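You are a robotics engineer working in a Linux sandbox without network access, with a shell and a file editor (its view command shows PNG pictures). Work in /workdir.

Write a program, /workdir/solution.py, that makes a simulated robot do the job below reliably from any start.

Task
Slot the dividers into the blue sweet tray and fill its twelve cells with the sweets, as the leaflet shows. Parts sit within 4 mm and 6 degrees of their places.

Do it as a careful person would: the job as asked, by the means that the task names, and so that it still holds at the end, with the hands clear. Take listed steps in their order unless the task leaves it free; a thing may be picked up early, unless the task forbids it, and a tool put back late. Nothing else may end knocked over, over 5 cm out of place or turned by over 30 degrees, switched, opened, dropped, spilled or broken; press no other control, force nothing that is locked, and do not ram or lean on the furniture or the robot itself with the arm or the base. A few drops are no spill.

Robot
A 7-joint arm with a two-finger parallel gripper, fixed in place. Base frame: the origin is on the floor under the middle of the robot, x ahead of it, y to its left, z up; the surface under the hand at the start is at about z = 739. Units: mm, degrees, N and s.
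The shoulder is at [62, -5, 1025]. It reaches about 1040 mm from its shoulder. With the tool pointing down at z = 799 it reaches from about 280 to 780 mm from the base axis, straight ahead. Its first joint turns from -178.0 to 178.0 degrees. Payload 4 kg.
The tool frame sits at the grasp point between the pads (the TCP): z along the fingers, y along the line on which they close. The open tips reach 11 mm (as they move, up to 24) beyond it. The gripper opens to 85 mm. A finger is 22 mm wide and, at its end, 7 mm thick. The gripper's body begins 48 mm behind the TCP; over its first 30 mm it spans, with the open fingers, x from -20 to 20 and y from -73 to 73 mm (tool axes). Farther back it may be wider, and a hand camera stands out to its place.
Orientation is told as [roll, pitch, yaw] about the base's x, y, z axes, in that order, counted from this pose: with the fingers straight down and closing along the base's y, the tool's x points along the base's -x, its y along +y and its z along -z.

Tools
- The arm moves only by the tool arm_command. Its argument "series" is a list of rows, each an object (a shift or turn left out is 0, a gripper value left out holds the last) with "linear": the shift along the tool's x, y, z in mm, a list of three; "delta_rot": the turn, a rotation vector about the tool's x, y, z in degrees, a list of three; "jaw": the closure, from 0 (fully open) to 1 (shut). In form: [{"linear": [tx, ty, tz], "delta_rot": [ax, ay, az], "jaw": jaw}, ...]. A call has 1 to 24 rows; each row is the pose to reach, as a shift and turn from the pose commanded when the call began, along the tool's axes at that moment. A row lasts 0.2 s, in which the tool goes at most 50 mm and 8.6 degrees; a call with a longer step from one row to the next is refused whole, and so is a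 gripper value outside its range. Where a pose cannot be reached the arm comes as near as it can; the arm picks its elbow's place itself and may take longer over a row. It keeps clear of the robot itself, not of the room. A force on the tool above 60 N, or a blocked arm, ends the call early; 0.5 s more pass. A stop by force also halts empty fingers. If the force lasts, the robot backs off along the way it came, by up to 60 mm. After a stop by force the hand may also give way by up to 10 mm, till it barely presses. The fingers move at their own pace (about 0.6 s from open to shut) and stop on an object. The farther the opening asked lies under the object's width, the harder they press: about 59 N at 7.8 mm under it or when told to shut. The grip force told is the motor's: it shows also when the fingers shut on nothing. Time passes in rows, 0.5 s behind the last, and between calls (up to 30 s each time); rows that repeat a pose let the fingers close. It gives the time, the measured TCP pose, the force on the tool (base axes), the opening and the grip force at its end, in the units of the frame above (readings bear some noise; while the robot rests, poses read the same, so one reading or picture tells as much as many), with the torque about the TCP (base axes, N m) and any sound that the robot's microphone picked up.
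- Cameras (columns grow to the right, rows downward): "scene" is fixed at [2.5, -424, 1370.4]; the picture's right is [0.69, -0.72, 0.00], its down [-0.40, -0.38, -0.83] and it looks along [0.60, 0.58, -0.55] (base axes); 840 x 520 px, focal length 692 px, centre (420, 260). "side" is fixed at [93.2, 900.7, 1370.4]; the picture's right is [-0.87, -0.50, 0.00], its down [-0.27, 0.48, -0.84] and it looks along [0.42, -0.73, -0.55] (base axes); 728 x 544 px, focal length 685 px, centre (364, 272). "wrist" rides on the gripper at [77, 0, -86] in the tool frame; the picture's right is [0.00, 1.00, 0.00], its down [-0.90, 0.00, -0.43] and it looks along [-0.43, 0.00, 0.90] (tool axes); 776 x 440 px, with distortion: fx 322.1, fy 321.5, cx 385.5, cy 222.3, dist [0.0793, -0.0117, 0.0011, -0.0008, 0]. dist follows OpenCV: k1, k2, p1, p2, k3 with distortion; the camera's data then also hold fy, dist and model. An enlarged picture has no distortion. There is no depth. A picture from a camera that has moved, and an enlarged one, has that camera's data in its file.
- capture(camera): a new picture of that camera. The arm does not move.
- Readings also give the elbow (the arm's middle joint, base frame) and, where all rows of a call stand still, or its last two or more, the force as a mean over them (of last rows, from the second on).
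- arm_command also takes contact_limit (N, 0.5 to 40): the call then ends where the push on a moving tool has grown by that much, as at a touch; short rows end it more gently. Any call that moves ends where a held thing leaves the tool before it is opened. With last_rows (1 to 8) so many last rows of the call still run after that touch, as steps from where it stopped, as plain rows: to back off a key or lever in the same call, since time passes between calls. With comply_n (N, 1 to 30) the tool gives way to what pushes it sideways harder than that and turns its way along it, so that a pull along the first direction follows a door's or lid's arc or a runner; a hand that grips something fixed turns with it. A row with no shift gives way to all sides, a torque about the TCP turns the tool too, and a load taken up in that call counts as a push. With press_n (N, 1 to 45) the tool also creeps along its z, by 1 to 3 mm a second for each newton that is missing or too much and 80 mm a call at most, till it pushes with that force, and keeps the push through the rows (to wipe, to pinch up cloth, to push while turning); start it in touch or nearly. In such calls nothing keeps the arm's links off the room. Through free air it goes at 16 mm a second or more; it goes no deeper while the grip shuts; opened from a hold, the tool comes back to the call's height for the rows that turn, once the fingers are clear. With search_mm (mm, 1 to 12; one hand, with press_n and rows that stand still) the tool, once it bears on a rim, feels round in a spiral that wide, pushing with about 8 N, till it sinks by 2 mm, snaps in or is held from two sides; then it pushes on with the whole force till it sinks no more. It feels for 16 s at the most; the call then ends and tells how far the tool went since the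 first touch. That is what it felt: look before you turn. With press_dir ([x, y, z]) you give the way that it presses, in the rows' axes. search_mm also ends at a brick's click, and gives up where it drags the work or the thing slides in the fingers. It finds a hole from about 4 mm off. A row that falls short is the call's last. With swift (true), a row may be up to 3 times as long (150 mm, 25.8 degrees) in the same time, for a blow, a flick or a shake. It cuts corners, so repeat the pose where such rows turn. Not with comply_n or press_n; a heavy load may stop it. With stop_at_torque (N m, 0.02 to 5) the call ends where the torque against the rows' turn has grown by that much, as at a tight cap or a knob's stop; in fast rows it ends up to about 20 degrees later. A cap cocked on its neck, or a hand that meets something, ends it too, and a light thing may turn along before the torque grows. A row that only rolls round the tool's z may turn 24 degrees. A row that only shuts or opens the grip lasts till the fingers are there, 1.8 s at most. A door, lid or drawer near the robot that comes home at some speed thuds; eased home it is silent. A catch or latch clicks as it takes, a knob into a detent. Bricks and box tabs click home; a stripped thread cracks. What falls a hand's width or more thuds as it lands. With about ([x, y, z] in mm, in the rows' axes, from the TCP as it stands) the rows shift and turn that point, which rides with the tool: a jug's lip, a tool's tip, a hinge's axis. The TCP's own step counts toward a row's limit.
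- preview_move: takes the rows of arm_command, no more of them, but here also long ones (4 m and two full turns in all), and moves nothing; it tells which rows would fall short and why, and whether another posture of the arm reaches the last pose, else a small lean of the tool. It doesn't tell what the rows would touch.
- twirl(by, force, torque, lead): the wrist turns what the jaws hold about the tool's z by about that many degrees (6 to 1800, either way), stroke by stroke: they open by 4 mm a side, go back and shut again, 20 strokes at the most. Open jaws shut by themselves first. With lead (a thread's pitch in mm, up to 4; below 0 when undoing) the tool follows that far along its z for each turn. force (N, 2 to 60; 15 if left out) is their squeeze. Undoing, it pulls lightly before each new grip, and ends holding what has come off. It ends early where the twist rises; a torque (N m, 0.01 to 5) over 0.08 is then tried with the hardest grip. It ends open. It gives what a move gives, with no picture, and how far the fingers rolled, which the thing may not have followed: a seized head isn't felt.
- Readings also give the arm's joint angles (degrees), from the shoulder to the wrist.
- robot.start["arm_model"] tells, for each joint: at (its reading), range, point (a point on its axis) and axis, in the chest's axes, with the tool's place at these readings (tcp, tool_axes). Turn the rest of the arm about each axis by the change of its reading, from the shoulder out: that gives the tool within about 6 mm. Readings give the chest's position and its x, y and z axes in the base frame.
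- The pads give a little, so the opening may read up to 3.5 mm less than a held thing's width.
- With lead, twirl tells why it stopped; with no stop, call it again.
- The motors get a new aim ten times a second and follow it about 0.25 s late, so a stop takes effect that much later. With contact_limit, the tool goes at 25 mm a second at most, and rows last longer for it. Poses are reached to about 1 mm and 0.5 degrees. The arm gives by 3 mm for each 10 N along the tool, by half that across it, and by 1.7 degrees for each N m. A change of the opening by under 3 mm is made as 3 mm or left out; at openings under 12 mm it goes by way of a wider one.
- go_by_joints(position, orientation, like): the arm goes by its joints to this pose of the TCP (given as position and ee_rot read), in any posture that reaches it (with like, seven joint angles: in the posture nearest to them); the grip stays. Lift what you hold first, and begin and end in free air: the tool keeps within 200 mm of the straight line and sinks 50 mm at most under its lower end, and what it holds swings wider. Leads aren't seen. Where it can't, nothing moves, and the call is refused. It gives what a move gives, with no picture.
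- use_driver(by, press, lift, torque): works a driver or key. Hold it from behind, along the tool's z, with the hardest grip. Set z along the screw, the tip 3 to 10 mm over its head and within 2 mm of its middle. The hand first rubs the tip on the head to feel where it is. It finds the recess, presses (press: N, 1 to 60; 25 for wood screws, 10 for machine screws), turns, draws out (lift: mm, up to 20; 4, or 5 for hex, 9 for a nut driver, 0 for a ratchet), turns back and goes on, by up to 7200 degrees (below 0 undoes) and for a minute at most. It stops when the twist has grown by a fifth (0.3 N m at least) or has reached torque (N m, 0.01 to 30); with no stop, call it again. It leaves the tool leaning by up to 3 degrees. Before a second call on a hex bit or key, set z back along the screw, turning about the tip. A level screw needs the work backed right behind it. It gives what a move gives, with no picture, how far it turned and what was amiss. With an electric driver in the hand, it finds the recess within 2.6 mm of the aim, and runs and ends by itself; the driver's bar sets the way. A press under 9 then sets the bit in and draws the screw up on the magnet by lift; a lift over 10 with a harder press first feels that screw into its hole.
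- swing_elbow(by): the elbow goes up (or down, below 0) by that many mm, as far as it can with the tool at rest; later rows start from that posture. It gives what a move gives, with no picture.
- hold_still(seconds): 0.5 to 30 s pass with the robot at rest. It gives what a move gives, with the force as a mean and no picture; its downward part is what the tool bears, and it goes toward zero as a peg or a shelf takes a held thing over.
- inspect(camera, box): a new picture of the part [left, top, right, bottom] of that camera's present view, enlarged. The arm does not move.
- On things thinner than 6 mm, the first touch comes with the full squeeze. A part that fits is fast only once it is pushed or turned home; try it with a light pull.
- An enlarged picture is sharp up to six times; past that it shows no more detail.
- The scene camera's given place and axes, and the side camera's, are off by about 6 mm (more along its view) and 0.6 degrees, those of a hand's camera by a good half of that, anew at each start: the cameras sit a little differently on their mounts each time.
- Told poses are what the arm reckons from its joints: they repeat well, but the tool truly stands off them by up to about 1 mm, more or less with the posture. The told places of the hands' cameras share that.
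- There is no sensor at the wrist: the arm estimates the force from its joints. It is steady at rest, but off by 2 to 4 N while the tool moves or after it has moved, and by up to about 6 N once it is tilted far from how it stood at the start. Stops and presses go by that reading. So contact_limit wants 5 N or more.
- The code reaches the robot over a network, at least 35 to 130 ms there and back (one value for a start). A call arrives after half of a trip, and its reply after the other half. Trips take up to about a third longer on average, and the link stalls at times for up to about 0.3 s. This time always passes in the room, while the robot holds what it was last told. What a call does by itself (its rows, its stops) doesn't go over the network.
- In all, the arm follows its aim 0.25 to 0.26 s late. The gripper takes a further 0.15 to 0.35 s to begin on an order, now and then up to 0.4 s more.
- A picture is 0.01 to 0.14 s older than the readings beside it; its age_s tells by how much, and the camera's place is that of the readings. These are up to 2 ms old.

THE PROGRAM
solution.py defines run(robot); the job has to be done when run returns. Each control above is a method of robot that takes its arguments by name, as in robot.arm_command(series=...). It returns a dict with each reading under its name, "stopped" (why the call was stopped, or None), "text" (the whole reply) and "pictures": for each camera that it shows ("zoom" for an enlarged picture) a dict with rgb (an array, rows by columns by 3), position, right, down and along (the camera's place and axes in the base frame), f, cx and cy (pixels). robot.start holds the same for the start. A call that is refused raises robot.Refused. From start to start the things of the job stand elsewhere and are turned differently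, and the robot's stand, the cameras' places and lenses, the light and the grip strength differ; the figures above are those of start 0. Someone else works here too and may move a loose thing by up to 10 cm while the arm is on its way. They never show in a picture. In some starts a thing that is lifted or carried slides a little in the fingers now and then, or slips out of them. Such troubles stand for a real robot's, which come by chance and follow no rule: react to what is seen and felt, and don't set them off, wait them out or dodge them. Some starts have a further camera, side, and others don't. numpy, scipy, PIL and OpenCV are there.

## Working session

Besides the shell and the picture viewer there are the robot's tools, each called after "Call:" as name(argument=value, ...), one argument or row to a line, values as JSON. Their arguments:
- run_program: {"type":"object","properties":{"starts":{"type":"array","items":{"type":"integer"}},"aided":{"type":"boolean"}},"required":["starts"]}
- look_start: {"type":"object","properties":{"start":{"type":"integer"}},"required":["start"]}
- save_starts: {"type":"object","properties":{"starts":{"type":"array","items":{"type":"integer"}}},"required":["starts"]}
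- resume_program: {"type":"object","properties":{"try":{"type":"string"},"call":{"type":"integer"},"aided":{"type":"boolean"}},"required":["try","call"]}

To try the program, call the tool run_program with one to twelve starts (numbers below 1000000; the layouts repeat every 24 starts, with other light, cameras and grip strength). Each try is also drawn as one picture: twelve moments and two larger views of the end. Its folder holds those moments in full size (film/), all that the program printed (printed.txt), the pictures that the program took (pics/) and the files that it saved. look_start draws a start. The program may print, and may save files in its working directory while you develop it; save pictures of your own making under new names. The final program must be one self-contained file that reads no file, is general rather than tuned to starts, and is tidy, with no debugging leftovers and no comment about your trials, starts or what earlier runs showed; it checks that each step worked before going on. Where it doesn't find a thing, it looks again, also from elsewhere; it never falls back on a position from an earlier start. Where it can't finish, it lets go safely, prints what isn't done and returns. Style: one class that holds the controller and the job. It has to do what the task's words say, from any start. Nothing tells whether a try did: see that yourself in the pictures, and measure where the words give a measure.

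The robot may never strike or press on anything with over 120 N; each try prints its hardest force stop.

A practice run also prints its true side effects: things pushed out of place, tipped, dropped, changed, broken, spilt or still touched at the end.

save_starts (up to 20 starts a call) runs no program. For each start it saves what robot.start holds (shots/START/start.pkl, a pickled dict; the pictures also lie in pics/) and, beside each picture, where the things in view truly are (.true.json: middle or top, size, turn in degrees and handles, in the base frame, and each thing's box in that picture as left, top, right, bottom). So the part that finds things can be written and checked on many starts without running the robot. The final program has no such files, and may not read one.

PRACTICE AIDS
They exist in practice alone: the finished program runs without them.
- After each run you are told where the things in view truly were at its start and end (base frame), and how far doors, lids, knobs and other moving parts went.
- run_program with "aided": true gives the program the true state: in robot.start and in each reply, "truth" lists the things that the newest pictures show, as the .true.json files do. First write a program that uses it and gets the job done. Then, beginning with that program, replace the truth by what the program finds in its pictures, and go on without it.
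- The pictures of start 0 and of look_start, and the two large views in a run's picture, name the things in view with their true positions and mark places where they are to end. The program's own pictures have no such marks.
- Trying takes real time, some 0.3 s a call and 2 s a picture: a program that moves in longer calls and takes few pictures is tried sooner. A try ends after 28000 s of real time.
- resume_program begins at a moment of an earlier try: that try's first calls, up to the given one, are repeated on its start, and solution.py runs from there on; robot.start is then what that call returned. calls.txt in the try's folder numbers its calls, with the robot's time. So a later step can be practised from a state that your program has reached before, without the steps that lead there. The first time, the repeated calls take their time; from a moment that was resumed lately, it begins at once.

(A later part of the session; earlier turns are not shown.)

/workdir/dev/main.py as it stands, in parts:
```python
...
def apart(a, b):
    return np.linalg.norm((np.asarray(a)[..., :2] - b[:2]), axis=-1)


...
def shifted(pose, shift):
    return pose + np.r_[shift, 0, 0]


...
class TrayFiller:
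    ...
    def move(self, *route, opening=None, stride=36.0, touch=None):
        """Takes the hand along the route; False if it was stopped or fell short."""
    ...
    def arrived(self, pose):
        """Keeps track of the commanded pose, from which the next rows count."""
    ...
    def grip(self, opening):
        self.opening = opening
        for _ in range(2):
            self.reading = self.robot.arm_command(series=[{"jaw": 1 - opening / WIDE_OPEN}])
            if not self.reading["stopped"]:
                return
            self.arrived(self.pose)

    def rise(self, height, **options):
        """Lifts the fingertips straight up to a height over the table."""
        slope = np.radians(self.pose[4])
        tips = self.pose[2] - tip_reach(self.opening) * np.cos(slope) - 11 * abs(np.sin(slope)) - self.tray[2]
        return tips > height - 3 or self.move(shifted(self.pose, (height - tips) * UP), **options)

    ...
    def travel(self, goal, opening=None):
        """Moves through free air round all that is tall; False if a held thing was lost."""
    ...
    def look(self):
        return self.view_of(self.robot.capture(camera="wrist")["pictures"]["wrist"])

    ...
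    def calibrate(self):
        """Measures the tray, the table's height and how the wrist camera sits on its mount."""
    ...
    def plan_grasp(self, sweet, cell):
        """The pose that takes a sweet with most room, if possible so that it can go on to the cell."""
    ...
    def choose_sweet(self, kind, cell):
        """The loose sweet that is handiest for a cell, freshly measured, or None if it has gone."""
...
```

Call:
run_program(
  starts=[0,1,2,3,4,5,6,7,8,9,10,11],
  aided=true,
)

```text
start 0: the program ran to its end; ended at 485 s after 323 calls; force stops 0; side effects: none; picture: runs/019_start0/film.png
truly, at the start (base frame, mm): blue sweet tray middle [654.0, 212.0, 754.0], turned -83.0 degrees; long divider middle [479.0, 218.0, 758.0], turned -93.0 degrees; long divider middle [508.0, 216.0, 758.0], turned -93.0 degrees; short divider middle [392.0, 223.0, 758.0], turned -93.0 degrees; short divider middle [421.0, 222.0, 758.0], turned -93.0 degrees; short divider middle [450.0, 220.0, 758.0], turned -93.0 degrees; coconut tart middle [432.0, 479.0, 750.0], turned -123.0 degrees; coconut drop middle [719.0, 446.0, 753.0], turned -111.0 degrees; pink coconut square middle [506.0, 498.0, 753.0], turned 100.0 degrees; coconut tart middle [412.0, 382.0, 750.0], turned 124.0 degrees; pink coconut square middle [541.0, 410.0, 753.0], turned 34.0 degrees; tamarind ball middle [643.0, 407.0, 754.0], turned -31.0 degrees; tamarind ball middle [784.0, -73.0, 754.0], turned 123.0 degrees; pink coconut square middle [405.0, 69.0, 753.0], turned 32.0 degrees; coconut tart middle [403.0, -67.0, 750.0], turned 72.0 degrees; pink coconut square middle [523.0, -81.0, 753.0], turned -7.0 degrees
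truly, at the end (base frame, mm): blue sweet tray middle [656.0, 214.0, 754.0], turned -83.0 degrees; long divider middle [626.0, 210.0, 757.0], turned -83.0 degrees; long divider middle [687.0, 218.0, 757.0], turned -83.0 degrees; short divider middle [664.0, 154.0, 757.0], turned -173.0 degrees; short divider middle [649.0, 275.0, 757.0], turned -173.0 degrees; short divider middle [656.0, 213.0, 757.0], turned -173.0 degrees; coconut tart middle [584.0, 297.0, 754.0], turned -112.0 degrees; coconut drop middle [721.0, 191.0, 757.0], turned -89.0 degrees; pink coconut square middle [646.0, 305.0, 757.0], turned 97.0 degrees; coconut tart middle [705.0, 312.0, 754.0], turned 128.0 degrees; pink coconut square middle [713.0, 252.0, 757.0], turned 7.0 degrees; tamarind ball middle [654.0, 244.0, 758.0], turned -7.0 degrees; tamarind ball middle [660.0, 184.0, 758.0], turned 178.0 degrees; pink coconut square middle [600.0, 176.0, 757.0], turned 7.0 degrees; coconut tart middle [607.0, 116.0, 754.0], turned 49.0 degrees; pink coconut square middle [669.0, 123.0, 757.0], turned 7.0 degrees
real 491 cpu 23

start 1: the program ran to its end; ended at 503 s after 325 calls; force stops 0; side effects: sweet3 broken; sweet11 broken; picture: runs/019_start1/film.png
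truly, at the start (base frame, mm): blue sweet tray middle [708.0, 205.0, 751.0], turned -95.0 degrees; long divider middle [550.0, 218.0, 755.0], turned -100.0 degrees; long divider middle [579.0, 214.0, 755.0], turned -100.0 degrees; short divider middle [464.0, 233.0, 755.0], turned -100.0 degrees; short divider middle [493.0, 228.0, 755.0], turned -100.0 degrees; short divider middle [521.0, 223.0, 755.0], turned -100.0 degrees; coconut tart middle [488.0, 443.0, 747.0], turned -32.0 degrees; coconut drop middle [749.0, 393.0, 750.0], turned 152.0 degrees; pink coconut square middle [617.0, 393.0, 749.0], turned 111.0 degrees; coconut tart middle [787.0, 484.0, 747.0], turned -139.0 degrees; pink coconut square middle [542.0, 516.0, 749.0], turned -114.0 degrees; tamarind ball middle [619.0, 488.0, 751.0], turned -167.0 degrees; tamarind ball middle [612.0, 33.0, 751.0], turned 62.0 degrees; pink coconut square middle [699.0, 8.0, 749.0], turned -70.0 degrees; coconut tart middle [502.0, -56.0, 747.0], turned 1.0 degrees; pink coconut square middle [782.0, -67.0, 749.0], turned 144.0 degrees
truly, at the end (base frame, mm): blue sweet tray middle [708.0, 208.0, 751.0], turned -96.0 degrees; long divider middle [678.0, 212.0, 754.0], turned -96.0 degrees; long divider middle [738.0, 206.0, 754.0], turned -96.0 degrees; short divider middle [702.0, 148.0, 754.0], turned 175.0 degrees; short divider middle [714.0, 270.0, 754.0], turned 175.0 degrees; short divider middle [708.0, 209.0, 754.0], turned 174.0 degrees; coconut tart middle [656.0, 305.0, 751.0], turned -36.0 degrees; coconut drop middle [766.0, 172.0, 754.0], turned 161.0 degrees; pink coconut square middle [771.0, 233.0, 753.0], turned 84.0 degrees; coconut tart middle [777.0, 293.0, 751.0], turned -128.0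 degrees; pink coconut square middle [717.0, 299.0, 753.0], turned -96.0 degrees; tamarind ball middle [706.0, 178.0, 755.0], turned -169.0 degrees; tamarind ball middle [711.0, 239.0, 755.0], turned 96.0 degrees; pink coconut square middle [699.0, 117.0, 753.0], turned -96.0 degrees; coconut tart middle [637.0, 123.0, 751.0], turned 41.0 degrees; pink coconut square middle [645.0, 185.0, 753.0], turned 174.0 degrees
real 515 cpu 22

start 2: the program ran to its end; ended at 570 s after 390 calls; force stops 0; side effects: none; picture: runs/019_start2/film.png
truly, at the start (base frame, mm): blue sweet tray middle [730.0, 40.0, 757.0], turned -94.0 degrees; long divider middle [556.0, 74.0, 761.0], turned -93.0 degrees; long divider middle [585.0, 72.0, 761.0], turned -93.0 degrees; short divider middle [469.0, 79.0, 761.0], turned -93.0 degrees; short divider middle [498.0, 77.0, 761.0], turned -93.0 degrees; short divider middle [527.0, 76.0, 761.0], turned -93.0 degrees; coconut tart middle [670.0, 232.0, 753.0], turned 164.0 degrees; coconut drop middle [479.0, 246.0, 756.0], turned 102.0 degrees; pink coconut square middle [514.0, 318.0, 756.0], turned 160.0 degrees; coconut tart middle [861.0, 282.0, 753.0], turned -60.0 degrees; pink coconut square middle [775.0, 220.0, 756.0], turned 30.0 degrees; tamarind ball middle [599.0, 276.0, 757.0], turned 14.0 degrees; tamarind ball middle [456.0, -241.0, 757.0], turned 10.0 degrees; pink coconut square middle [596.0, -133.0, 756.0], turned -144.0 degrees; coconut tart middle [763.0, -219.0, 753.0], turned 0.0 degrees; pink coconut square middle [680.0, -195.0, 756.0], turned -130.0 degrees
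truly, at the end (base frame, mm): blue sweet tray middle [735.0, 42.0, 757.0], turned -93.0 degrees; long divider middle [705.0, 44.0, 760.0], turned -93.0 degrees; long divider middle [765.0, 39.0, 760.0], turned -94.0 degrees; short divider middle [731.0, -19.0, 760.0], turned 176.0 degrees; short divider middle [739.0, 103.0, 760.0], turned 175.0 degrees; short divider middle [735.0, 42.0, 760.0], turned 176.0 degrees; coconut tart middle [801.0, 130.0, 757.0], turned -170.0 degrees; coconut drop middle [677.0, 76.0, 760.0], turned 117.0 degrees; pink coconut square middle [741.0, 133.0, 760.0], turned 86.0 degrees; coconut tart middle [681.0, 139.0, 757.0], turned -33.0 degrees; pink coconut square middle [797.0, 69.0, 760.0], turned -4.0 degrees; tamarind ball middle [737.0, 73.0, 761.0], turned 24.0 degrees; tamarind ball middle [733.0, 12.0, 761.0], turned -8.0 degrees; pink coconut square middle [672.0, 15.0, 760.0], turned -93.0 degrees; coconut tart middle [668.0, -45.0, 757.0], turned -34.0 degrees; pink coconut square middle [730.0, -49.0, 760.0], turned -93.0 degrees
real 589 cpu 42

start 3: the program ran to its end; ended at 866 s after 618 calls; force stops 0; side effects: sweet8 broken; picture: runs/019_start3/film.png
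truly, at the start (base frame, mm): blue sweet tray middle [720.0, 56.0, 764.0], turned -103.0 degrees; long divider middle [561.0, 98.0, 768.0], turned -98.0 degrees; long divider middle [590.0, 94.0, 768.0], turned -98.0 degrees; short divider middle [475.0, 110.0, 768.0], turned -98.0 degrees; short divider middle [504.0, 106.0, 768.0], turned -98.0 degrees; short divider middle [532.0, 102.0, 768.0], turned -98.0 degrees; coconut tart middle [637.0, 249.0, 760.0], turned -9.0 degrees; coconut drop middle [893.0, 319.0, 763.0], turned -33.0 degrees; pink coconut square middle [511.0, 232.0, 762.0], turned -11.0 degrees; coconut tart middle [546.0, 328.0, 760.0], turned 169.0 degrees; pink coconut square middle [552.0, 393.0, 762.0], turned -3.0 degrees; tamarind ball middle [750.0, 306.0, 764.0], turned 163.0 degrees; tamarind ball middle [784.0, -138.0, 764.0], turned 104.0 degrees; pink coconut square middle [676.0, -255.0, 762.0], turned 128.0 degrees; coconut tart middle [529.0, -109.0, 760.0], turned 90.0 degrees; pink coconut square middle [516.0, -217.0, 762.0], turned -70.0 degrees
truly, at the end (base frame, mm): blue sweet tray middle [724.0, 59.0, 764.0], turned -103.0 degrees; long divider middle [694.0, 66.0, 767.0], turned -103.0 degrees; long divider middle [753.0, 52.0, 767.0], turned -103.0 degrees; short divider middle [710.0, -1.0, 767.0], turned 167.0 degrees; short divider middle [738.0, 118.0, 767.0], turned 167.0 degrees; short divider middle [724.0, 59.0, 767.0], turned 167.0 degrees; coconut tart middle [805.0, 135.0, 764.0], turned 21.0 degrees; coconut drop middle [671.0, 102.0, 767.0], turned -112.0 degrees; pink coconut square middle [791.0, 75.0, 766.0], turned -13.0 degrees; coconut tart middle [685.0, 162.0, 764.0], turned 158.0 degrees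; pink coconut square middle [658.0, 43.0, 766.0], turned -13.0 degrees; tamarind ball middle [731.0, 90.0, 768.0], turned 164.0 degrees; tamarind ball middle [719.0, 29.0, 768.0], turned 159.0 degrees; pink coconut square middle [745.0, 148.0, 766.0], turned 168.0 degrees; coconut tart middle [529.0, -109.0, 760.0], turned 91.0 degrees; pink coconut square middle [703.0, -30.0, 766.0], turned -13.0 degrees
a tart could not be put in its cell
real 895 cpu 103

start 4: the program ran to its end; ended at 1182 s after 865 calls; force stops 0; side effects: sweet0 broken; sweet3 broken; picture: runs/019_start4/film.png
truly, at the start (base frame, mm): blue sweet tray middle [654.0, 291.0, 749.0], turned -62.0 degrees; long divider middle [500.0, 222.0, 753.0], turned -56.0 degrees; long divider middle [524.0, 238.0, 753.0], turned -56.0 degrees; short divider middle [427.0, 173.0, 753.0], turned -56.0 degrees; short divider middle [452.0, 190.0, 753.0], turned -56.0 degrees; short divider middle [476.0, 206.0, 753.0], turned -56.0 degrees; coconut tart middle [383.0, 497.0, 745.0], turned -155.0 degrees; coconut drop middle [559.0, 559.0, 748.0], turned 78.0 degrees; pink coconut square middle [579.0, 458.0, 748.0], turned -64.0 degrees; coconut tart middle [453.0, 539.0, 745.0], turned -12.0 degrees; pink coconut square middle [360.0, 366.0, 748.0], turned -93.0 degrees; tamarind ball middle [410.0, 422.0, 749.0], turned 114.0 degrees; tamarind ball middle [504.0, 64.0, 749.0], turned -79.0 degrees; pink coconut square middle [785.0, 113.0, 748.0], turned -154.0 degrees; coconut tart middle [861.0, 255.0, 745.0], turned 66.0 degrees; pink coconut square middle [669.0, 7.0, 748.0], turned 104.0 degrees
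truly, at the end (base frame, mm): blue sweet tray middle [654.0, 289.0, 749.0], turned -62.0 degrees; long divider middle [627.0, 276.0, 752.0], turned -62.0 degrees; long divider middle [680.0, 304.0, 752.0], turned -62.0 degrees; short divider middle [683.0, 236.0, 752.0], turned 28.0 degrees; short divider middle [625.0, 343.0, 752.0], turned -152.0 degrees; short divider middle [654.0, 289.0, 752.0], turned 28.0 degrees; coconut tart middle [643.0, 180.0, 749.0], turned -142.0 degrees; coconut drop middle [585.0, 288.0, 752.0], turned 105.0 degrees; pink coconut square middle [694.0, 345.0, 752.0], turned -62.0 degrees; coconut tart middle [556.0, 341.0, 749.0], turned 1.0 degrees; pink coconut square middle [609.0, 371.0, 752.0], turned -151.0 degrees; tamarind ball middle [641.0, 316.0, 753.0], turned 144.0 degrees; tamarind ball middle [670.0, 262.0, 753.0], turned -112.0 degrees; pink coconut square middle [696.0, 209.0, 752.0], turned -152.0 degrees; coconut tart middle [664.0, 399.0, 749.0], turned 110.0 degrees; pink coconut square middle [615.0, 234.0, 752.0], turned 28.0 degrees
a square could not be put in its cell
a square could not be put in its cell
real 1203 cpu 173

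start 5: the program ran to its end; ended at 670 s after 423 calls; force stops 0; side effects: none; picture: runs/019_start5/film.png
truly, at the start (base frame, mm): blue sweet tray middle [668.0, 124.0, 753.0], turned -86.0 degrees; long divider middle [493.0, 101.0, 757.0], turned -84.0 degrees; long divider middle [522.0, 104.0, 757.0], turned -84.0 degrees; short divider middle [407.0, 93.0, 757.0], turned -84.0 degrees; short divider middle [436.0, 96.0, 757.0], turned -84.0 degrees; short divider middle [464.0, 98.0, 757.0], turned -84.0 degrees; coconut tart middle [544.0, 377.0, 749.0], turned -132.0 degrees; coconut drop middle [467.0, 261.0, 752.0], turned -82.0 degrees; pink coconut square middle [395.0, 296.0, 752.0], turned -35.0 degrees; coconut tart middle [710.0, 321.0, 749.0], turned -143.0 degrees; pink coconut square middle [474.0, 420.0, 752.0], turned 112.0 degrees; tamarind ball middle [708.0, 445.0, 753.0], turned -117.0 degrees; tamarind ball middle [452.0, -180.0, 753.0], turned -84.0 degrees; pink coconut square middle [723.0, -151.0, 752.0], turned 136.0 degrees; coconut tart middle [485.0, -98.0, 749.0], turned -117.0 degrees; pink coconut square middle [753.0, -64.0, 752.0], turned -105.0 degrees
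truly, at the end (base frame, mm): blue sweet tray middle [671.0, 124.0, 753.0], turned -86.0 degrees; long divider middle [640.0, 122.0, 756.0], turned -86.0 degrees; long divider middle [701.0, 126.0, 756.0], turned -86.0 degrees; short divider middle [675.0, 64.0, 756.0], turned -176.0 degrees; short divider middle [666.0, 185.0, 756.0], turned -175.0 degrees; short divider middle [670.0, 124.0, 756.0], turned -176.0 degrees; coconut tart middle [603.0, 211.0, 753.0], turned -128.0 degrees; coconut drop middle [608.0, 150.0, 756.0], turned -63.0 degrees; pink coconut square middle [613.0, 89.0, 756.0], turned -85.0 degrees; coconut tart middle [725.0, 219.0, 753.0], turned -123.0 degrees; pink coconut square middle [665.0, 215.0, 756.0], turned 95.0 degrees; tamarind ball middle [668.0, 156.0, 757.0], turned -102.0 degrees; tamarind ball middle [674.0, 94.0, 757.0], turned -92.0 degrees; pink coconut square middle [730.0, 159.0, 756.0], turned -176.0 degrees; coconut tart middle [618.0, 28.0, 753.0], turned -84.0 degrees; pink coconut square middle [678.0, 32.0, 756.0], turned -86.0 degrees
real 668 cpu 56

start 6: the program ran to its end; ended at 58 s after 29 calls; force stops 0; side effects: long divider1 is still touched; picture: runs/019_start6/film.png
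truly, at the start (base frame, mm): blue sweet tray middle [690.0, 26.0, 748.0], turned -101.0 degrees; long divider middle [541.0, 84.0, 752.0], turned -100.0 degrees; long divider middle [569.0, 79.0, 752.0], turned -100.0 degrees; short divider middle [455.0, 99.0, 752.0], turned -100.0 degrees; short divider middle [483.0, 94.0, 752.0], turned -100.0 degrees; short divider middle [512.0, 89.0, 752.0], turned -100.0 degrees; coconut tart middle [523.0, 403.0, 744.0], turned 97.0 degrees; coconut drop middle [713.0, 256.0, 747.0], turned 131.0 degrees; pink coconut square middle [830.0, 168.0, 747.0], turned -170.0 degrees; coconut tart middle [613.0, 258.0, 744.0], turned 39.0 degrees; pink coconut square middle [595.0, 340.0, 747.0], turned 165.0 degrees; tamarind ball middle [502.0, 278.0, 748.0], turned -149.0 degrees; tamarind ball middle [802.0, -244.0, 748.0], turned 75.0 degrees; pink coconut square middle [414.0, -131.0, 747.0], turned 84.0 degrees; coconut tart middle [640.0, -173.0, 744.0], turned -115.0 degrees; pink coconut square middle [561.0, -137.0, 747.0], turned -105.0 degrees
truly, at the end (base frame, mm): blue sweet tray middle [684.0, 28.0, 748.0], turned -101.0 degrees; long divider middle [540.0, 84.0, 752.0], turned -100.0 degrees; long divider middle [719.0, 5.0, 788.0], turned -100.0 degrees; short divider middle [455.0, 99.0, 752.0], turned -100.0 degrees; short divider middle [483.0, 94.0, 752.0], turned -100.0 degrees; short divider middle [512.0, 89.0, 752.0], turned -100.0 degrees; coconut tart middle [523.0, 403.0, 744.0], turned 97.0 degrees; coconut drop middle [713.0, 256.0, 747.0], turned 131.0 degrees; pink coconut square middle [830.0, 168.0, 747.0], turned -170.0 degrees; coconut tart middle [613.0, 258.0, 744.0], turned 39.0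 degrees; pink coconut square middle [595.0, 340.0, 747.0], turned 165.0 degrees; tamarind ball middle [502.0, 278.0, 748.0], turned -149.0 degrees; tamarind ball middle [802.0, -244.0, 748.0], turned 75.0 degrees; pink coconut square middle [414.0, -131.0, 747.0], turned 84.0 degrees; coconut tart middle [640.0, -173.0, 744.0], turned -115.0 degrees; pink coconut square middle [561.0, -137.0, 747.0], turned -105.0 degrees
ine 39, in g
    try: r=f(*a,**k)
           ~^^^^^^^^
  File "/workdir/dev/main.py", line 816, in slot_divider
    raise RuntimeError("a divider is not seated")
RuntimeError: a divider is not seated

real 60 cpu 3

start 7: the program ran to its end; ended at 639 s after 450 calls; force stops 0; side effects: none; picture: runs/019_start7/film.png
truly, at the start (base frame, mm): blue sweet tray middle [689.0, 327.0, 753.0], turned -80.0 degrees; long divider middle [526.0, 297.0, 757.0], turned -68.0 degrees; long divider middle [553.0, 308.0, 757.0], turned -68.0 degrees; short divider middle [445.0, 265.0, 757.0], turned -68.0 degrees; short divider middle [472.0, 276.0, 757.0], turned -68.0 degrees; short divider middle [499.0, 286.0, 757.0], turned -68.0 degrees; coconut tart middle [451.0, 540.0, 749.0], turned -59.0 degrees; coconut drop middle [564.0, 509.0, 752.0], turned 48.0 degrees; pink coconut square middle [428.0, 421.0, 752.0], turned -121.0 degrees; coconut tart middle [842.0, 544.0, 749.0], turned 42.0 degrees; pink coconut square middle [648.0, 589.0, 752.0], turned 26.0 degrees; tamarind ball middle [672.0, 528.0, 753.0], turned -66.0 degrees; tamarind ball middle [616.0, 77.0, 753.0], turned 112.0 degrees; pink coconut square middle [785.0, 159.0, 752.0], turned -88.0 degrees; coconut tart middle [531.0, 100.0, 749.0], turned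 177.0 degrees; pink coconut square middle [732.0, 54.0, 752.0], turned -68.0 degrees
truly, at the end (base frame, mm): blue sweet tray middle [690.0, 328.0, 753.0], turned -80.0 degrees; long divider middle [660.0, 322.0, 756.0], turned -80.0 degrees; long divider middle [721.0, 334.0, 756.0], turned -80.0 degrees; short divider middle [702.0, 268.0, 756.0], turned -169.0 degrees; short divider middle [679.0, 388.0, 757.0], turned -170.0 degrees; short divider middle [691.0, 329.0, 756.0], turned -169.0 degrees; coconut tart middle [734.0, 429.0, 753.0], turned -63.0 degrees; coconut drop middle [624.0, 349.0, 756.0], turned 55.0 degrees; pink coconut square middle [675.0, 419.0, 756.0], turned -169.0 degrees; coconut tart middle [613.0, 407.0, 753.0], turned -42.0 degrees; pink coconut square middle [744.0, 369.0, 756.0], turned 11.0 degrees; tamarind ball middle [685.0, 357.0, 757.0], turned -55.0 degrees; tamarind ball middle [696.0, 300.0, 757.0], turned 159.0 degrees; pink coconut square middle [707.0, 238.0, 756.0], turned -80.0 degrees; coconut tart middle [767.0, 250.0, 753.0], turned -140.0 degrees; pink coconut square middle [638.0, 288.0, 756.0], turned -80.0 degrees
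real 655 cpu 58

start 8: the program ran to its end; ended at 74 s after 38 calls; force stops 0; side effects: none; picture: runs/019_start8/film.png
truly, at the start (base frame, mm): blue sweet tray middle [714.0, 24.0, 764.0], turned -102.0 degrees; long divider middle [548.0, 40.0, 768.0], turned -92.0 degrees; long divider middle [577.0, 39.0, 768.0], turned -92.0 degrees; short divider middle [461.0, 43.0, 768.0], turned -92.0 degrees; short divider middle [490.0, 42.0, 768.0], turned -92.0 degrees; short divider middle [519.0, 41.0, 768.0], turned -92.0 degrees; coconut tart middle [827.0, 251.0, 760.0], turned 96.0 degrees; coconut drop middle [472.0, 205.0, 763.0], turned 20.0 degrees; pink coconut square middle [740.0, 222.0, 763.0], turned -9.0 degrees; coconut tart middle [753.0, 296.0, 760.0], turned -7.0 degrees; pink coconut square middle [592.0, 210.0, 763.0], turned 179.0 degrees; tamarind ball middle [668.0, 225.0, 764.0], turned -113.0 degrees; tamarind ball middle [761.0, -164.0, 764.0], turned 77.0 degrees; pink coconut square middle [568.0, -140.0, 763.0], turned -7.0 degrees; coconut tart middle [547.0, -200.0, 760.0], turned 171.0 degrees; pink coconut square middle [822.0, -199.0, 763.0], turned 38.0 degrees
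truly, at the end (base frame, mm): blue sweet tray middle [714.0, 24.0, 764.0], turned -102.0 degrees; long divider middle [604.0, 48.0, 763.0], turned -96.0 degrees; long divider middle [744.0, 17.0, 767.0], turned -102.0 degrees; short divider middle [460.0, 43.0, 768.0], turned -92.0 degrees; short divider middle [489.0, 42.0, 768.0], turned -92.0 degrees; short divider middle [518.0, 41.0, 768.0], turned -92.0 degrees; coconut tart middle [827.0, 251.0, 760.0], turned 96.0 degrees; coconut drop middle [472.0, 205.0, 763.0], turned 20.0 degrees; pink coconut square middle [740.0, 222.0, 763.0], turned -9.0 degrees; coconut tart middle [753.0, 296.0, 760.0], turned -7.0 degrees; pink coconut square middle [592.0, 210.0, 763.0], turned 179.0 degrees; tamarind ball middle [668.0, 225.0, 764.0], turned -113.0 degrees; tamarind ball middle [761.0, -164.0, 764.0], turned 77.0 degrees; pink coconut square middle [568.0, -140.0, 763.0], turned -7.0 degrees; coconut tart middle [547.0, -200.0, 760.0], turned 171.0 degrees; pink coconut square middle [822.0, -199.0, 763.0], turned 38.0 degrees
ine 39, in g
    try: r=f(*a,**k)
           ~^^^^^^^^
  File "/workdir/dev/main.py", line 811, in slot_divider
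    raise RuntimeError("a divider did not go in")
RuntimeError: a divider did not go in

real 70 cpu 3

start 9: the program ran to its end; ended at 588 s after 393 calls; force stops 0; side effects: none; picture: runs/019_start9/film.png
truly, at the start (base frame, mm): blue sweet tray middle [655.0, 322.0, 759.0], turned -81.0 degrees; long divider middle [477.0, 325.0, 763.0], turned -78.0 degrees; long divider middle [505.0, 331.0, 763.0], turned -78.0 degrees; short divider middle [392.0, 306.0, 763.0], turned -78.0 degrees; short divider middle [420.0, 312.0, 763.0], turned -78.0 degrees; short divider middle [449.0, 318.0, 763.0], turned -78.0 degrees; coconut tart middle [697.0, 513.0, 755.0], turned 152.0 degrees; coconut drop middle [502.0, 539.0, 758.0], turned -24.0 degrees; pink coconut square middle [429.0, 520.0, 758.0], turned -165.0 degrees; coconut tart middle [669.0, 587.0, 755.0], turned 111.0 degrees; pink coconut square middle [372.0, 486.0, 758.0], turned 105.0 degrees; tamarind ball middle [566.0, 478.0, 759.0], turned 113.0 degrees; tamarind ball middle [461.0, 10.0, 759.0], turned -122.0 degrees; pink coconut square middle [785.0, 75.0, 758.0], turned 155.0 degrees; coconut tart middle [566.0, 107.0, 755.0], turned 115.0 degrees; pink coconut square middle [609.0, 39.0, 758.0], turned -57.0 degrees
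truly, at the end (base frame, mm): blue sweet tray middle [657.0, 323.0, 759.0], turned -81.0 degrees; long divider middle [627.0, 318.0, 762.0], turned -81.0 degrees; long divider middle [687.0, 328.0, 762.0], turned -81.0 degrees; short divider middle [667.0, 263.0, 762.0], turned -171.0 degrees; short divider middle [648.0, 383.0, 762.0], turned -171.0 degrees; short divider middle [657.0, 322.0, 762.0], turned -171.0 degrees; coconut tart middle [703.0, 424.0, 759.0], turned 160.0 degrees; coconut drop middle [593.0, 345.0, 762.0], turned -16.0 degrees; pink coconut square middle [643.0, 414.0, 762.0], turned -171.0 degrees; coconut tart middle [583.0, 404.0, 759.0], turned 121.0 degrees; pink coconut square middle [602.0, 284.0, 762.0], turned 99.0 degrees; tamarind ball middle [653.0, 354.0, 763.0], turned 92.0 degrees; tamarind ball middle [662.0, 293.0, 763.0], turned -68.0 degrees; pink coconut square middle [714.0, 363.0, 762.0], turned -171.0 degrees; coconut tart middle [612.0, 223.0, 759.0], turned 109.0 degrees; pink coconut square middle [672.0, 233.0, 762.0], turned -81.0 degrees
real 595 cpu 43

start 10: the program ran to its end; ended at 528 s after 360 calls; force stops 0; side effects: none; picture: runs/019_start10/film.png
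truly, at the start (base frame, mm): blue sweet tray middle [609.0, 359.0, 761.0], turned -86.0 degrees; long divider middle [440.0, 374.0, 765.0], turned -87.0 degrees; long divider middle [469.0, 376.0, 765.0], turned -87.0 degrees; short divider middle [353.0, 369.0, 765.0], turned -87.0 degrees; short divider middle [382.0, 371.0, 765.0], turned -87.0 degrees; short divider middle [411.0, 372.0, 765.0], turned -87.0 degrees; coconut tart middle [535.0, 633.0, 757.0], turned 3.0 degrees; coconut drop middle [427.0, 549.0, 760.0], turned 64.0 degrees; pink coconut square middle [579.0, 534.0, 760.0], turned -49.0 degrees; coconut tart middle [687.0, 548.0, 757.0], turned -93.0 degrees; pink coconut square middle [390.0, 631.0, 760.0], turned 37.0 degrees; tamarind ball middle [340.0, 548.0, 761.0], turned 161.0 degrees; tamarind ball middle [549.0, 72.0, 761.0], turned 124.0 degrees; pink coconut square middle [384.0, 207.0, 760.0], turned -152.0 degrees; coconut tart middle [480.0, 46.0, 757.0], turned -83.0 degrees; pink coconut square middle [636.0, 81.0, 760.0], turned -44.0 degrees
truly, at the end (base frame, mm): blue sweet tray middle [612.0, 361.0, 761.0], turned -86.0 degrees; long divider middle [582.0, 359.0, 764.0], turned -86.0 degrees; long divider middle [642.0, 364.0, 764.0], turned -86.0 degrees; short divider middle [617.0, 301.0, 764.0], turned -176.0 degrees; short divider middle [608.0, 422.0, 764.0], turned -176.0 degrees; short divider middle [611.0, 362.0, 764.0], turned -176.0 degrees; coconut tart middle [558.0, 265.0, 761.0], turned -7.0 degrees; coconut drop middle [548.0, 389.0, 764.0], turned 49.0 degrees; pink coconut square middle [671.0, 397.0, 764.0], turned -86.0 degrees; coconut tart middle [666.0, 458.0, 761.0], turned -85.0 degrees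; pink coconut square middle [606.0, 452.0, 764.0], turned 5.0 degrees; tamarind ball middle [610.0, 392.0, 765.0], turned 154.0 degrees; tamarind ball middle [614.0, 331.0, 765.0], turned 155.0 degrees; pink coconut square middle [554.0, 326.0, 764.0], turned -176.0 degrees; coconut tart middle [680.0, 275.0, 761.0], turned -30.0 degrees; pink coconut square middle [618.0, 270.0, 764.0], turned -86.0 degrees
real 547 cpu 29

start 11: the program ran to its end; ended at 830 s after 568 calls; force stops 0; side effects: sweet0 broken; sweet8 broken; sweet11 broken; picture: runs/019_start11/film.png
truly, at the start (base frame, mm): blue sweet tray middle [495.0, 429.0, 761.0], turned -50.0 degrees; long divider middle [373.0, 302.0, 765.0], turned -49.0 degrees; long divider middle [394.0, 321.0, 765.0], turned -49.0 degrees; short divider middle [307.0, 245.0, 765.0], turned -49.0 degrees; short divider middle [329.0, 264.0, 765.0], turned -49.0 degrees; short divider middle [351.0, 283.0, 765.0], turned -49.0 degrees; coconut tart middle [368.0, 554.0, 757.0], turned -177.0 degrees; coconut drop middle [172.0, 535.0, 760.0], turned 151.0 degrees; pink coconut square middle [351.0, 707.0, 760.0], turned 51.0 degrees; coconut tart middle [422.0, 647.0, 757.0], turned 22.0 degrees; pink coconut square middle [252.0, 549.0, 760.0], turned -56.0 degrees; tamarind ball middle [269.0, 459.0, 761.0], turned 93.0 degrees; tamarind ball middle [540.0, 47.0, 761.0], turned 167.0 degrees; pink coconut square middle [439.0, 142.0, 760.0], turned -124.0 degrees; coconut tart middle [648.0, 201.0, 757.0], turned -142.0 degrees; pink coconut square middle [609.0, 281.0, 760.0], turned 52.0 degrees
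truly, at the end (base frame, mm): blue sweet tray middle [496.0, 431.0, 761.0], turned -50.0 degrees; long divider middle [473.0, 412.0, 764.0], turned -50.0 degrees; long divider middle [519.0, 450.0, 764.0], turned -50.0 degrees; short divider middle [535.0, 384.0, 764.0], turned 39.0 degrees; short divider middle [457.0, 478.0, 764.0], turned -141.0 degrees; short divider middle [496.0, 431.0, 764.0], turned -141.0 degrees; coconut tart middle [485.0, 541.0, 761.0], turned -168.0 degrees; coconut drop middle [429.0, 416.0, 764.0], turned 144.0 degrees; pink coconut square middle [468.0, 369.0, 764.0], turned 39.0 degrees; coconut tart middle [602.0, 399.0, 761.0], turned 44.0 degrees; pink coconut square middle [438.0, 503.0, 764.0], turned -51.0 degrees; tamarind ball middle [476.0, 454.0, 765.0], turned 115.0 degrees; tamarind ball middle [516.0, 408.0, 765.0], turned 161.0 degrees; pink coconut square middle [554.0, 360.0, 764.0], turned -140.0 degrees; coconut tart middle [507.0, 322.0, 761.0], turned -164.0 degrees; pink coconut square middle [523.0, 494.0, 764.0], turned 39.0 degrees
the arm does not get to where it has to work
real 847 cpu 99
```

```bash
cd /workdir/runs
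python ../dev/ev.py 019 | sed 's/ y0//g'
```

```text
start0 take_p |24 p0.51 |24 p0.61 |18 p0.41 |18 p0.71 |18 p0.71 survey |ta T(0.3,0.6) |ta T |ta T(0.3,-0.3) |ta T(-0.2,0.4) |sq T(-0.3,0.2) |sq T(-0.,1.2) |sq T(0.4,1.8) |sq T(0.4,0.8) |dr T(0.3,0.7) |dr T |ba T(0.5,1.7) |ba T(-0.2,0.3)
start1 take_p |24 p-0.1 |24 p-0.0 |18 p-0.0 |18 p0.04 |18 p0.01 survey |ta LEFT[take_swe]@245 T(-0.2,-1.3) |ta LEFT[take_swe]@297 T |ta T(0.5,-0.9) |ta T(0.5,-0.7) |sq T(-0.9,-1.) |sq T(0.1,-0.6) |sq T(-0.1,0.6) |sq T(-1.,0.7) |dr T(-0.8,0.4) |dr T |ba T(-0.6,-0.3) |ba T(-0.5,1.1)
start2 take_p |24 p-0.1 |24 p-0.1 |18 p-0.1 |18 p-0.2 |18 p-0.3 survey |ta LEFT[take_swe]@244 nottaken@245 survey T(0.2,0.3) |ta LEFT[take_swe]@347 nottaken@348 survey T |ta T(-2.5,2.) |ta T(-1.2,-0.4) |sq T(0.2,0.5 y-1) |sq T(-0.7,1.2 y-1) |sq T(-0.4,-0.2) |sq T(-1.3,0.4) |dr T |dr T(-0.4,1.3) |ba T(-0.6,0.4) |ba T(-0.4,-0.4)
start3 take_p |24 p-0.2 |24 p-0.4 |18 p-0.5 |18 p-0.7 |18 p-0.7 survey |ta T(0.2,1.1) |ta T |ta T(-0.1,-0.2) |ta LEFT[take_swe]@388 nottaken@389 survey nottaken@437 survey nottaken@484 survey nottaken@531 survey nottaken@578 survey nottaken@625 survey nottaken@672 survey nottaken@719 survey FAIL@748 |sq T(-0.2,0.7) |sq LEFT[take_swe]@822 nottaken@823 survey T(0.1,0.4 y1) |sq T(-0.1,-0.4) |sq T(-0.1,0.3) |dr T |dr F(2.5,0.1) nudge STOP[nudge]@1076 T(0.5,-0.3) |ba T(-1.3,-0.2) |ba T(-0.1,1.9)
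start4 take_p |24 p0.13 |24 p0.53 |18 p0.03 |18 LEFT[take_div]@137 LEFT[take_div]@147 p0.23 |18 p0.03 survey |ta T(0.4,-0.1) |ta T |ta LEFT[take_swe]@360 T(0.,-0.2) |ta nottaken@410 survey LEFT[take_swe]@453 T(-0.4,0.1) |sq T(0.7,0.1) |sq F(-1.6,-2.6) nudge empty@591 survey STOP[put_swee]@645 notput@646 set_do empty@658 survey STOP[put_swee]@712 notput@713 set_do empty@726 survey STOP[put_swee]@780 notput@781 set_do STOP[set_down]@784 empty@793 survey STOP[put_swee]@847 notput@848 set_do empty@860 survey STOP[put_swee]@914 notput@915 set_do empty@927 survey STOP[put_swee]@981 notput@982 set_do empty@995 survey gone@1029 survey FAIL@1056 |sq T(-1.1,-0.5) |sq empty@1141 survey gone@1169 survey gone@1197 survey gone@1225 survey gone@1253 survey gone@1281 survey gone@1309 survey gone@1337 survey FAIL@1364 |dr T |dr T(-1.,-0.4) |ba T(0.6,1.2) |ba T(0.9,1.5)
start5 take_p |24 p-0.1 |24 p-0.0 |18 p-0.2 |18 p-0.2 |18 p-0.0 survey |ta T(0.5,-0.5) |ta T |ta T(-0.,-0.8) |ta T(0.6,1.4) |sq LEFT[take_swe]@426 nottaken@427 survey T(-0.3,0.3) |sq T(0.3,0.4 y1) |sq T(0.8,0.6) |sq T(0.4,0.7 y1) |dr T |dr T(0.2,-0.) |ba T(-1.6,-0.8) |ba LEFT[take_swe]@787 nottaken@788 survey LEFT[take_swe]@832 nottaken@833 survey T(-0.4,0.9)
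start6 take_p |24 p5.91
start7 take_p |24 p0.98 |24 p0.17 |18 p0.00 |18 p0.16 |18 p-0.0 survey |ta STOP[take_swe]@240 nottaken@241 survey T(-0.5,-1.1) |ta T(-1.3,1.3) |ta T(0.3,-1.1) |ta nottaken@428 survey T |sq LEFT[take_swe]@519 nottaken@520 survey T(-0.5,-0.7 y1) |sq T(-0.7,1. y1) |sq T(0.1,1.1) |sq T(-0.1,2.8) |dr T |dr T(-1.6,-0.4) |ba T(1.1,0.1) |ba LEFT[take_swe]@887 nottaken@888 survey T(-1.9,1.)
start8 take_p |24 p0.71 |24 LEFT[insert_d]@70
start9 take_p |24 p0.31 |24 p0.17 |18 p0.47 |18 p0.60 |18 p0.47 survey |ta T(-1.1,0.2) |ta LEFT[take_swe]@301 nottaken@302 survey T |ta T(-0.1,0.6) |ta T(0.2,0.9) |sq T(-0.1,1.6) |sq T(-0.6,0.4) |sq T(-0.3,0.7) |sq T(-0.6,0.6) |dr T |dr T(-1.2,1.2) |ba T(-0.7,0.9) |ba nottaken@814 survey T(-0.1,0.2)
start10 take_p |24 p0.03 |24 p0.33 |18 p0.13 |18 p0.43 |18 p0.13 survey |ta T(-1.5,-0.4) |ta LEFT[take_swe]@294 T(-1.,0.8) |ta LEFT[take_swe]@345 nottaken@346 survey LEFT[take_swe]@391 T |ta T(0.5,0.4) |sq T(-1.3,0.4) |sq T(0.3,0.4 y1) |sq T(-0.3,-0.4) |sq T(0.4,0.7) |dr T |dr T(-1.9,-0.9) |ba T(-0.6,0.2) |ba T(-0.4,-0.1)
start11 take_p |24 p0.06 |24 p0.06 |18 p-0.1 |18 p0.26 |18 p0.26 survey |ta LEFT[take_swe]@243 T(-0.9,-0.3) |ta LEFT[take_swe]@296 nottaken@297 survey LEFT[take_swe]@345 nottaken@346 survey T(0.1,1.2) |ta T |ta T(0.1,1.) |sq T(-0.8,0.4) |sq T(-1.,0.2) |sq T(0.2,0.4 y1) |sq empty@699 survey gone@727 survey SHORT[survey]@747 SHORT[survey]@748 take_p gone@760 survey SHORT[survey]@780 SHORT[survey]@781 take_p gone@793 survey gone@821 survey SHORT[survey]@841 SHORT[survey]@842 take_p gone@854 survey gone@882 survey SHORT[survey]@902 SHORT[survey]@903 take_p SHORT[take_pos]@905 SHORT[survey]@907 SHORT[survey]@908 take_p FAIL@912 |dr T |dr T(-0.,-0.5) |ba T(0.,-0.5) |ba T(-0.,0.5)
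```

```bash
cd /workdir/runs; cat > ../dev/gr.py <<'EOF'
import sys,re,glob
# grasp records: start kind lean | z before, closings (dz op force), lift (dz op force)
for d in sorted(glob.glob(f'/workdir/runs/{sys.argv[1]}_start*'),key=lambda s:int(s.split('start')[-1])):
    on=False
    for i,l in enumerate(open(d+'/log.txt'),1):
        if '> take_sweet' in l: on=re.search(sys.argv[2],l); o=[d.split('start')[-1],str(i),re.sub(r'\.\d* +| *\[ *',' ',re.search(r'\{\w+ \[ *\S+ +\S+ ',l)[0][1:])]; A=[]
        elif on and '< plan_grasp' in l: o.append('L'+re.search(r'(\S+) *\]',l)[1])
        elif on and ' arm ' in l: m=re.search(r'arm (\d+) t (\S+) \[(.*?)\].*op (\S+) (\S+) .*?\](.*)',l); A.append((m[1],float(m[3].split()[2]),m[4],m[5],'!' if 'STOP' in m[6] else ''))
        elif on and '< take_sweet' in l:
            k=next((j for j,a in enumerate(A) if a[0]=='1' and j>1),len(A)-1); z=A[k-1][1]; on=False
            if len(sys.argv)<4 or 'True' not in l: print(*o,*[f'{a[1]-z:.0f}:{a[2]}/{a[3]}{a[4]}' for a in A[k:k+3]],l.split()[-1][0])
EOF
python ../dev/gr.py 019 tart; python ../dev/gr.py 019 "square|ball|drop" f
```

```text
0 239 tart 412 382  L10. 1:38.9/1.8 42:39.1/1.6 T
0 290 tart 602 -26  L10. 0:38.9/1.9 43:38.9/2.4 T
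0 336 tart 432 479  L10. 1:39.1/1.6 42:38.9/1.7 T
0 383 tart 403 -67  L0. 1:37.2/4.6 42:37.2/4.1 T
1 239 tart 787 484  L30. 0:37.6/0.2! 0:37.6/0.8 43:38.0/0.1 T
1 291 tart 600 -42  L10. 1:38.0/0! 1:38.0/0.1 42:38.0/0.4 T
1 338 tart 488 442  L10. 1:38.0/0.7 43:38.0/0.5 T
1 385 tart 501 -55  L5. 0:38.0/0.9 42:38.4/0.4 T
2 237 tart 861 282  L25. 0:38.4/0.5 7:38.4/0.6! F
2 289 tart 670 232  L10. 0:38.9/1 42:38.4/0.3 T
2 340 tart 763 -219  L10. 1:36.1/26.0 25:37.5/0! F
2 389 tart 518 -171  L5. 1:37.2/4.6 42:36.4/1.4 T
2 435 tart 863 282  L25. 0:38.4/0.3 43:38.4/0.2 T
2 482 tart 763 -219  L10. 0:36.4/2.2 42:36.1/0.4 T
3 237 tart 637 248  L10. 1:37.2/2.9 43:37.2/2.6 T
3 288 tart 678 -122  L10. 1:36.9/3 42:37.2/2.6 T
3 334 tart 545 327  L10. 1:37.2/3.6 42:37.2/3.2 T
3 381 tart 528 -109  L5. 2:30.4/10.2 8:39.5/0! F
3 426 tart 528 -109  L5. 0:38.4/0.1 42:38.4/0.1 F
3 473 tart 528 -109  L5. 0:38.4/0 42:38.4/0 F
3 520 tart 528 -109  L5. 0:38.4/0.1 43:38.4/0.2 F
3 567 tart 528 -109  L5. 0:38.4/0 42:38.4/0 F
3 614 tart 528 -109  L5. 0:38.4/0 42:38.4/0 F
3 661 tart 528 -109  L5. 0:38.4/0 42:38.4/0.1 F
3 708 tart 528 -109  L5. 0:38.4/0 42:38.4/0.1 F
4 257 tart 861 255  L25. 0:38.4/0.7 42:38.4/0.7 T
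4 308 tart 640 68  L10. 1:38.4/0.6 42:38.4/0 T
4 354 tart 453 538  L10. 0:38.4/0! 1:38.8/0.1 43:38.8/0.2 T
4 402 tart 383 496  L10. -29:54.2/0.1 F
4 447 tart 300 453  L5. 0:38.4/0.6! 0:38.8/0.1 42:38.8/0.4 T
5 237 tart 710 319  L10. 0:40.4/4.7 42:40.4/5.1 T
5 284 tart 563 -74  L20. 0:40.4/5.3 42:40.4/5.5 T
5 327 tart 543 376  L10. 1:40.4/5.6 43:40.4/5.8 T
5 370 tart 484 -97  L-10. 1:40.0/4.7 43:40.0/4.5 T
7 237 tart 840 545  L50. -19:54.3/0! F
7 285 tart 448 539  L20. 1:40.5/8.7 42:40.5/8.4 T
7 332 tart 529 101  L10. 0:40.1/7.1 42:40.1/6.8 T
7 377 tart 840 544  L50. 0:40.5/9 42:40.5/8.8 T
7 420 tart 490 16  L5. -29:54.0/0 F
7 465 tart 570 -12  L5. 1:40.5/8.8 42:40.5/8.9 T
9 243 tart 698 513  L20. 1:38.8/1.3 42:38.8/1.2 T
9 294 tart 770 158  L10. 1:39.2/1.5 42:44.4/2.9! F
9 342 tart 785 184  L20. 0:39.2/1.6 41:38.5/1.2 T
9 388 tart 670 587  L25. 1:39.5/1.9 42:39.2/1.5 T
9 435 tart 567 106  L10. 1:39.9/2.7 43:38.8/1.9 T
10 237 tart 686 548  L25. 1:38.4/2.2 43:38.0/1.5 T
10 288 tart 480 46  L5. -0:38.8/1.4! -0:38.8/1 42:38.8/0.5 T
10 338 tart 534 633  L15. 1:39.6/4.4 31:38.4/0.1! F
10 385 tart 403 50  L0. 1:48.0/0! 1:39.2/2.5 42:38.4/1.3 T
10 430 tart 534 632  L15. 1:39.2/2.9 43:38.4/1 T
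11 237 tart 367 554  L10. 0:38.4/0.1! 0:38.4/0 43:38.4/0.2 T
11 289 tart 560 205  L10. 1:32.0/18.9 17:38.4/0.1! F
11 338 tart 648 201  L10. 2:32.4/22.0 20:38.0/0.1! F
11 387 tart 422 647  L10. 0:38.4/0.9 42:38.4/0.8 T
11 436 tart 561 206  L10. 0:38.4/1 42:38.4/0 T
11 480 tart 648 201  L10. 0:38.4/0.5 43:38.4/0.3 T
3 815 square 551 392  L10. 0:34.8/14.7 42:32.5/0.1! F
5 419 square 752 -64  L10. 0:34.8/6.2 40:33.2/0! F
5 780 ball 451 -180  L5. 0:39.2/7.9 7:39.2/13.1! F
5 825 ball 452 -181  L5. 0:39.2/41.6 20:42.4/3! F
7 512 square 784 160  L15. 0:34.8/9.7 42:33.2/0.1! F
7 880 ball 615 77  L10. 0:39.5/9.6 42:37.2/0! F
9 806 ball 462 9  L0. -29:50.4/0.2 F
```

```bash
cd /workdir; cp solution.py dev/whole.py; cat > solution.py <<'EOF'
import sys; sys.path.insert(0,'/workdir/dev')
def body(j):
    import numpy as np
    from dbg import say, shifted, UP, apart
    j.calibrate(); out=open('exp.txt','w')
    T=[t for t in j.robot.start['truth'] if 'tart' in t['name']]
    for t,scheme in zip(T,([45,42,39],[46.5,43.5,40.5,37.5],[44.5,41])):
        s={'kind':'tart','foot':np.r_[t['centre'][:2],j.tray[2]],'turn':0.}; j.sweets=[s]
        j.choose_sweet('tart',(-1.5,-1)); pose=j.plan_grasp(s,(-1.5,-1)); j.travel(shifted(pose,30*UP),54); j.move(pose,stride=5); j.look()
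        print(scheme,file=out)
        for k in range(5):
            o=[]
            def rec(): r=j.reading; o.append(f"{r['opening']}/{r['grasp_force']}"+'!'*bool(r['stopped']))
            for w in scheme:
                j.opening=w; j.reading=j.robot.arm_command(series=[{'jaw':1-w/85}]); rec()
                if j.reading['stopped']: j.arrived(j.pose)
            j.move(shifted(pose,8*UP),stride=10); o.append('up'); rec()
            j.reading=j.robot.hold_still(seconds=3); rec()
            o+=[str(round(x['foot_top_z'][0]-j.tray[2])) for x in j.reading.get('truth',[]) if apart(x['centre'],s['foot'])<20]
            j.move(pose,stride=5); j.grip(54); print(' ',*o,file=out,flush=True)
        j.rise(60)
def run(robot):
    import dbg; dbg.go(robot,body,False)
EOF
```

```text
(no output)
```

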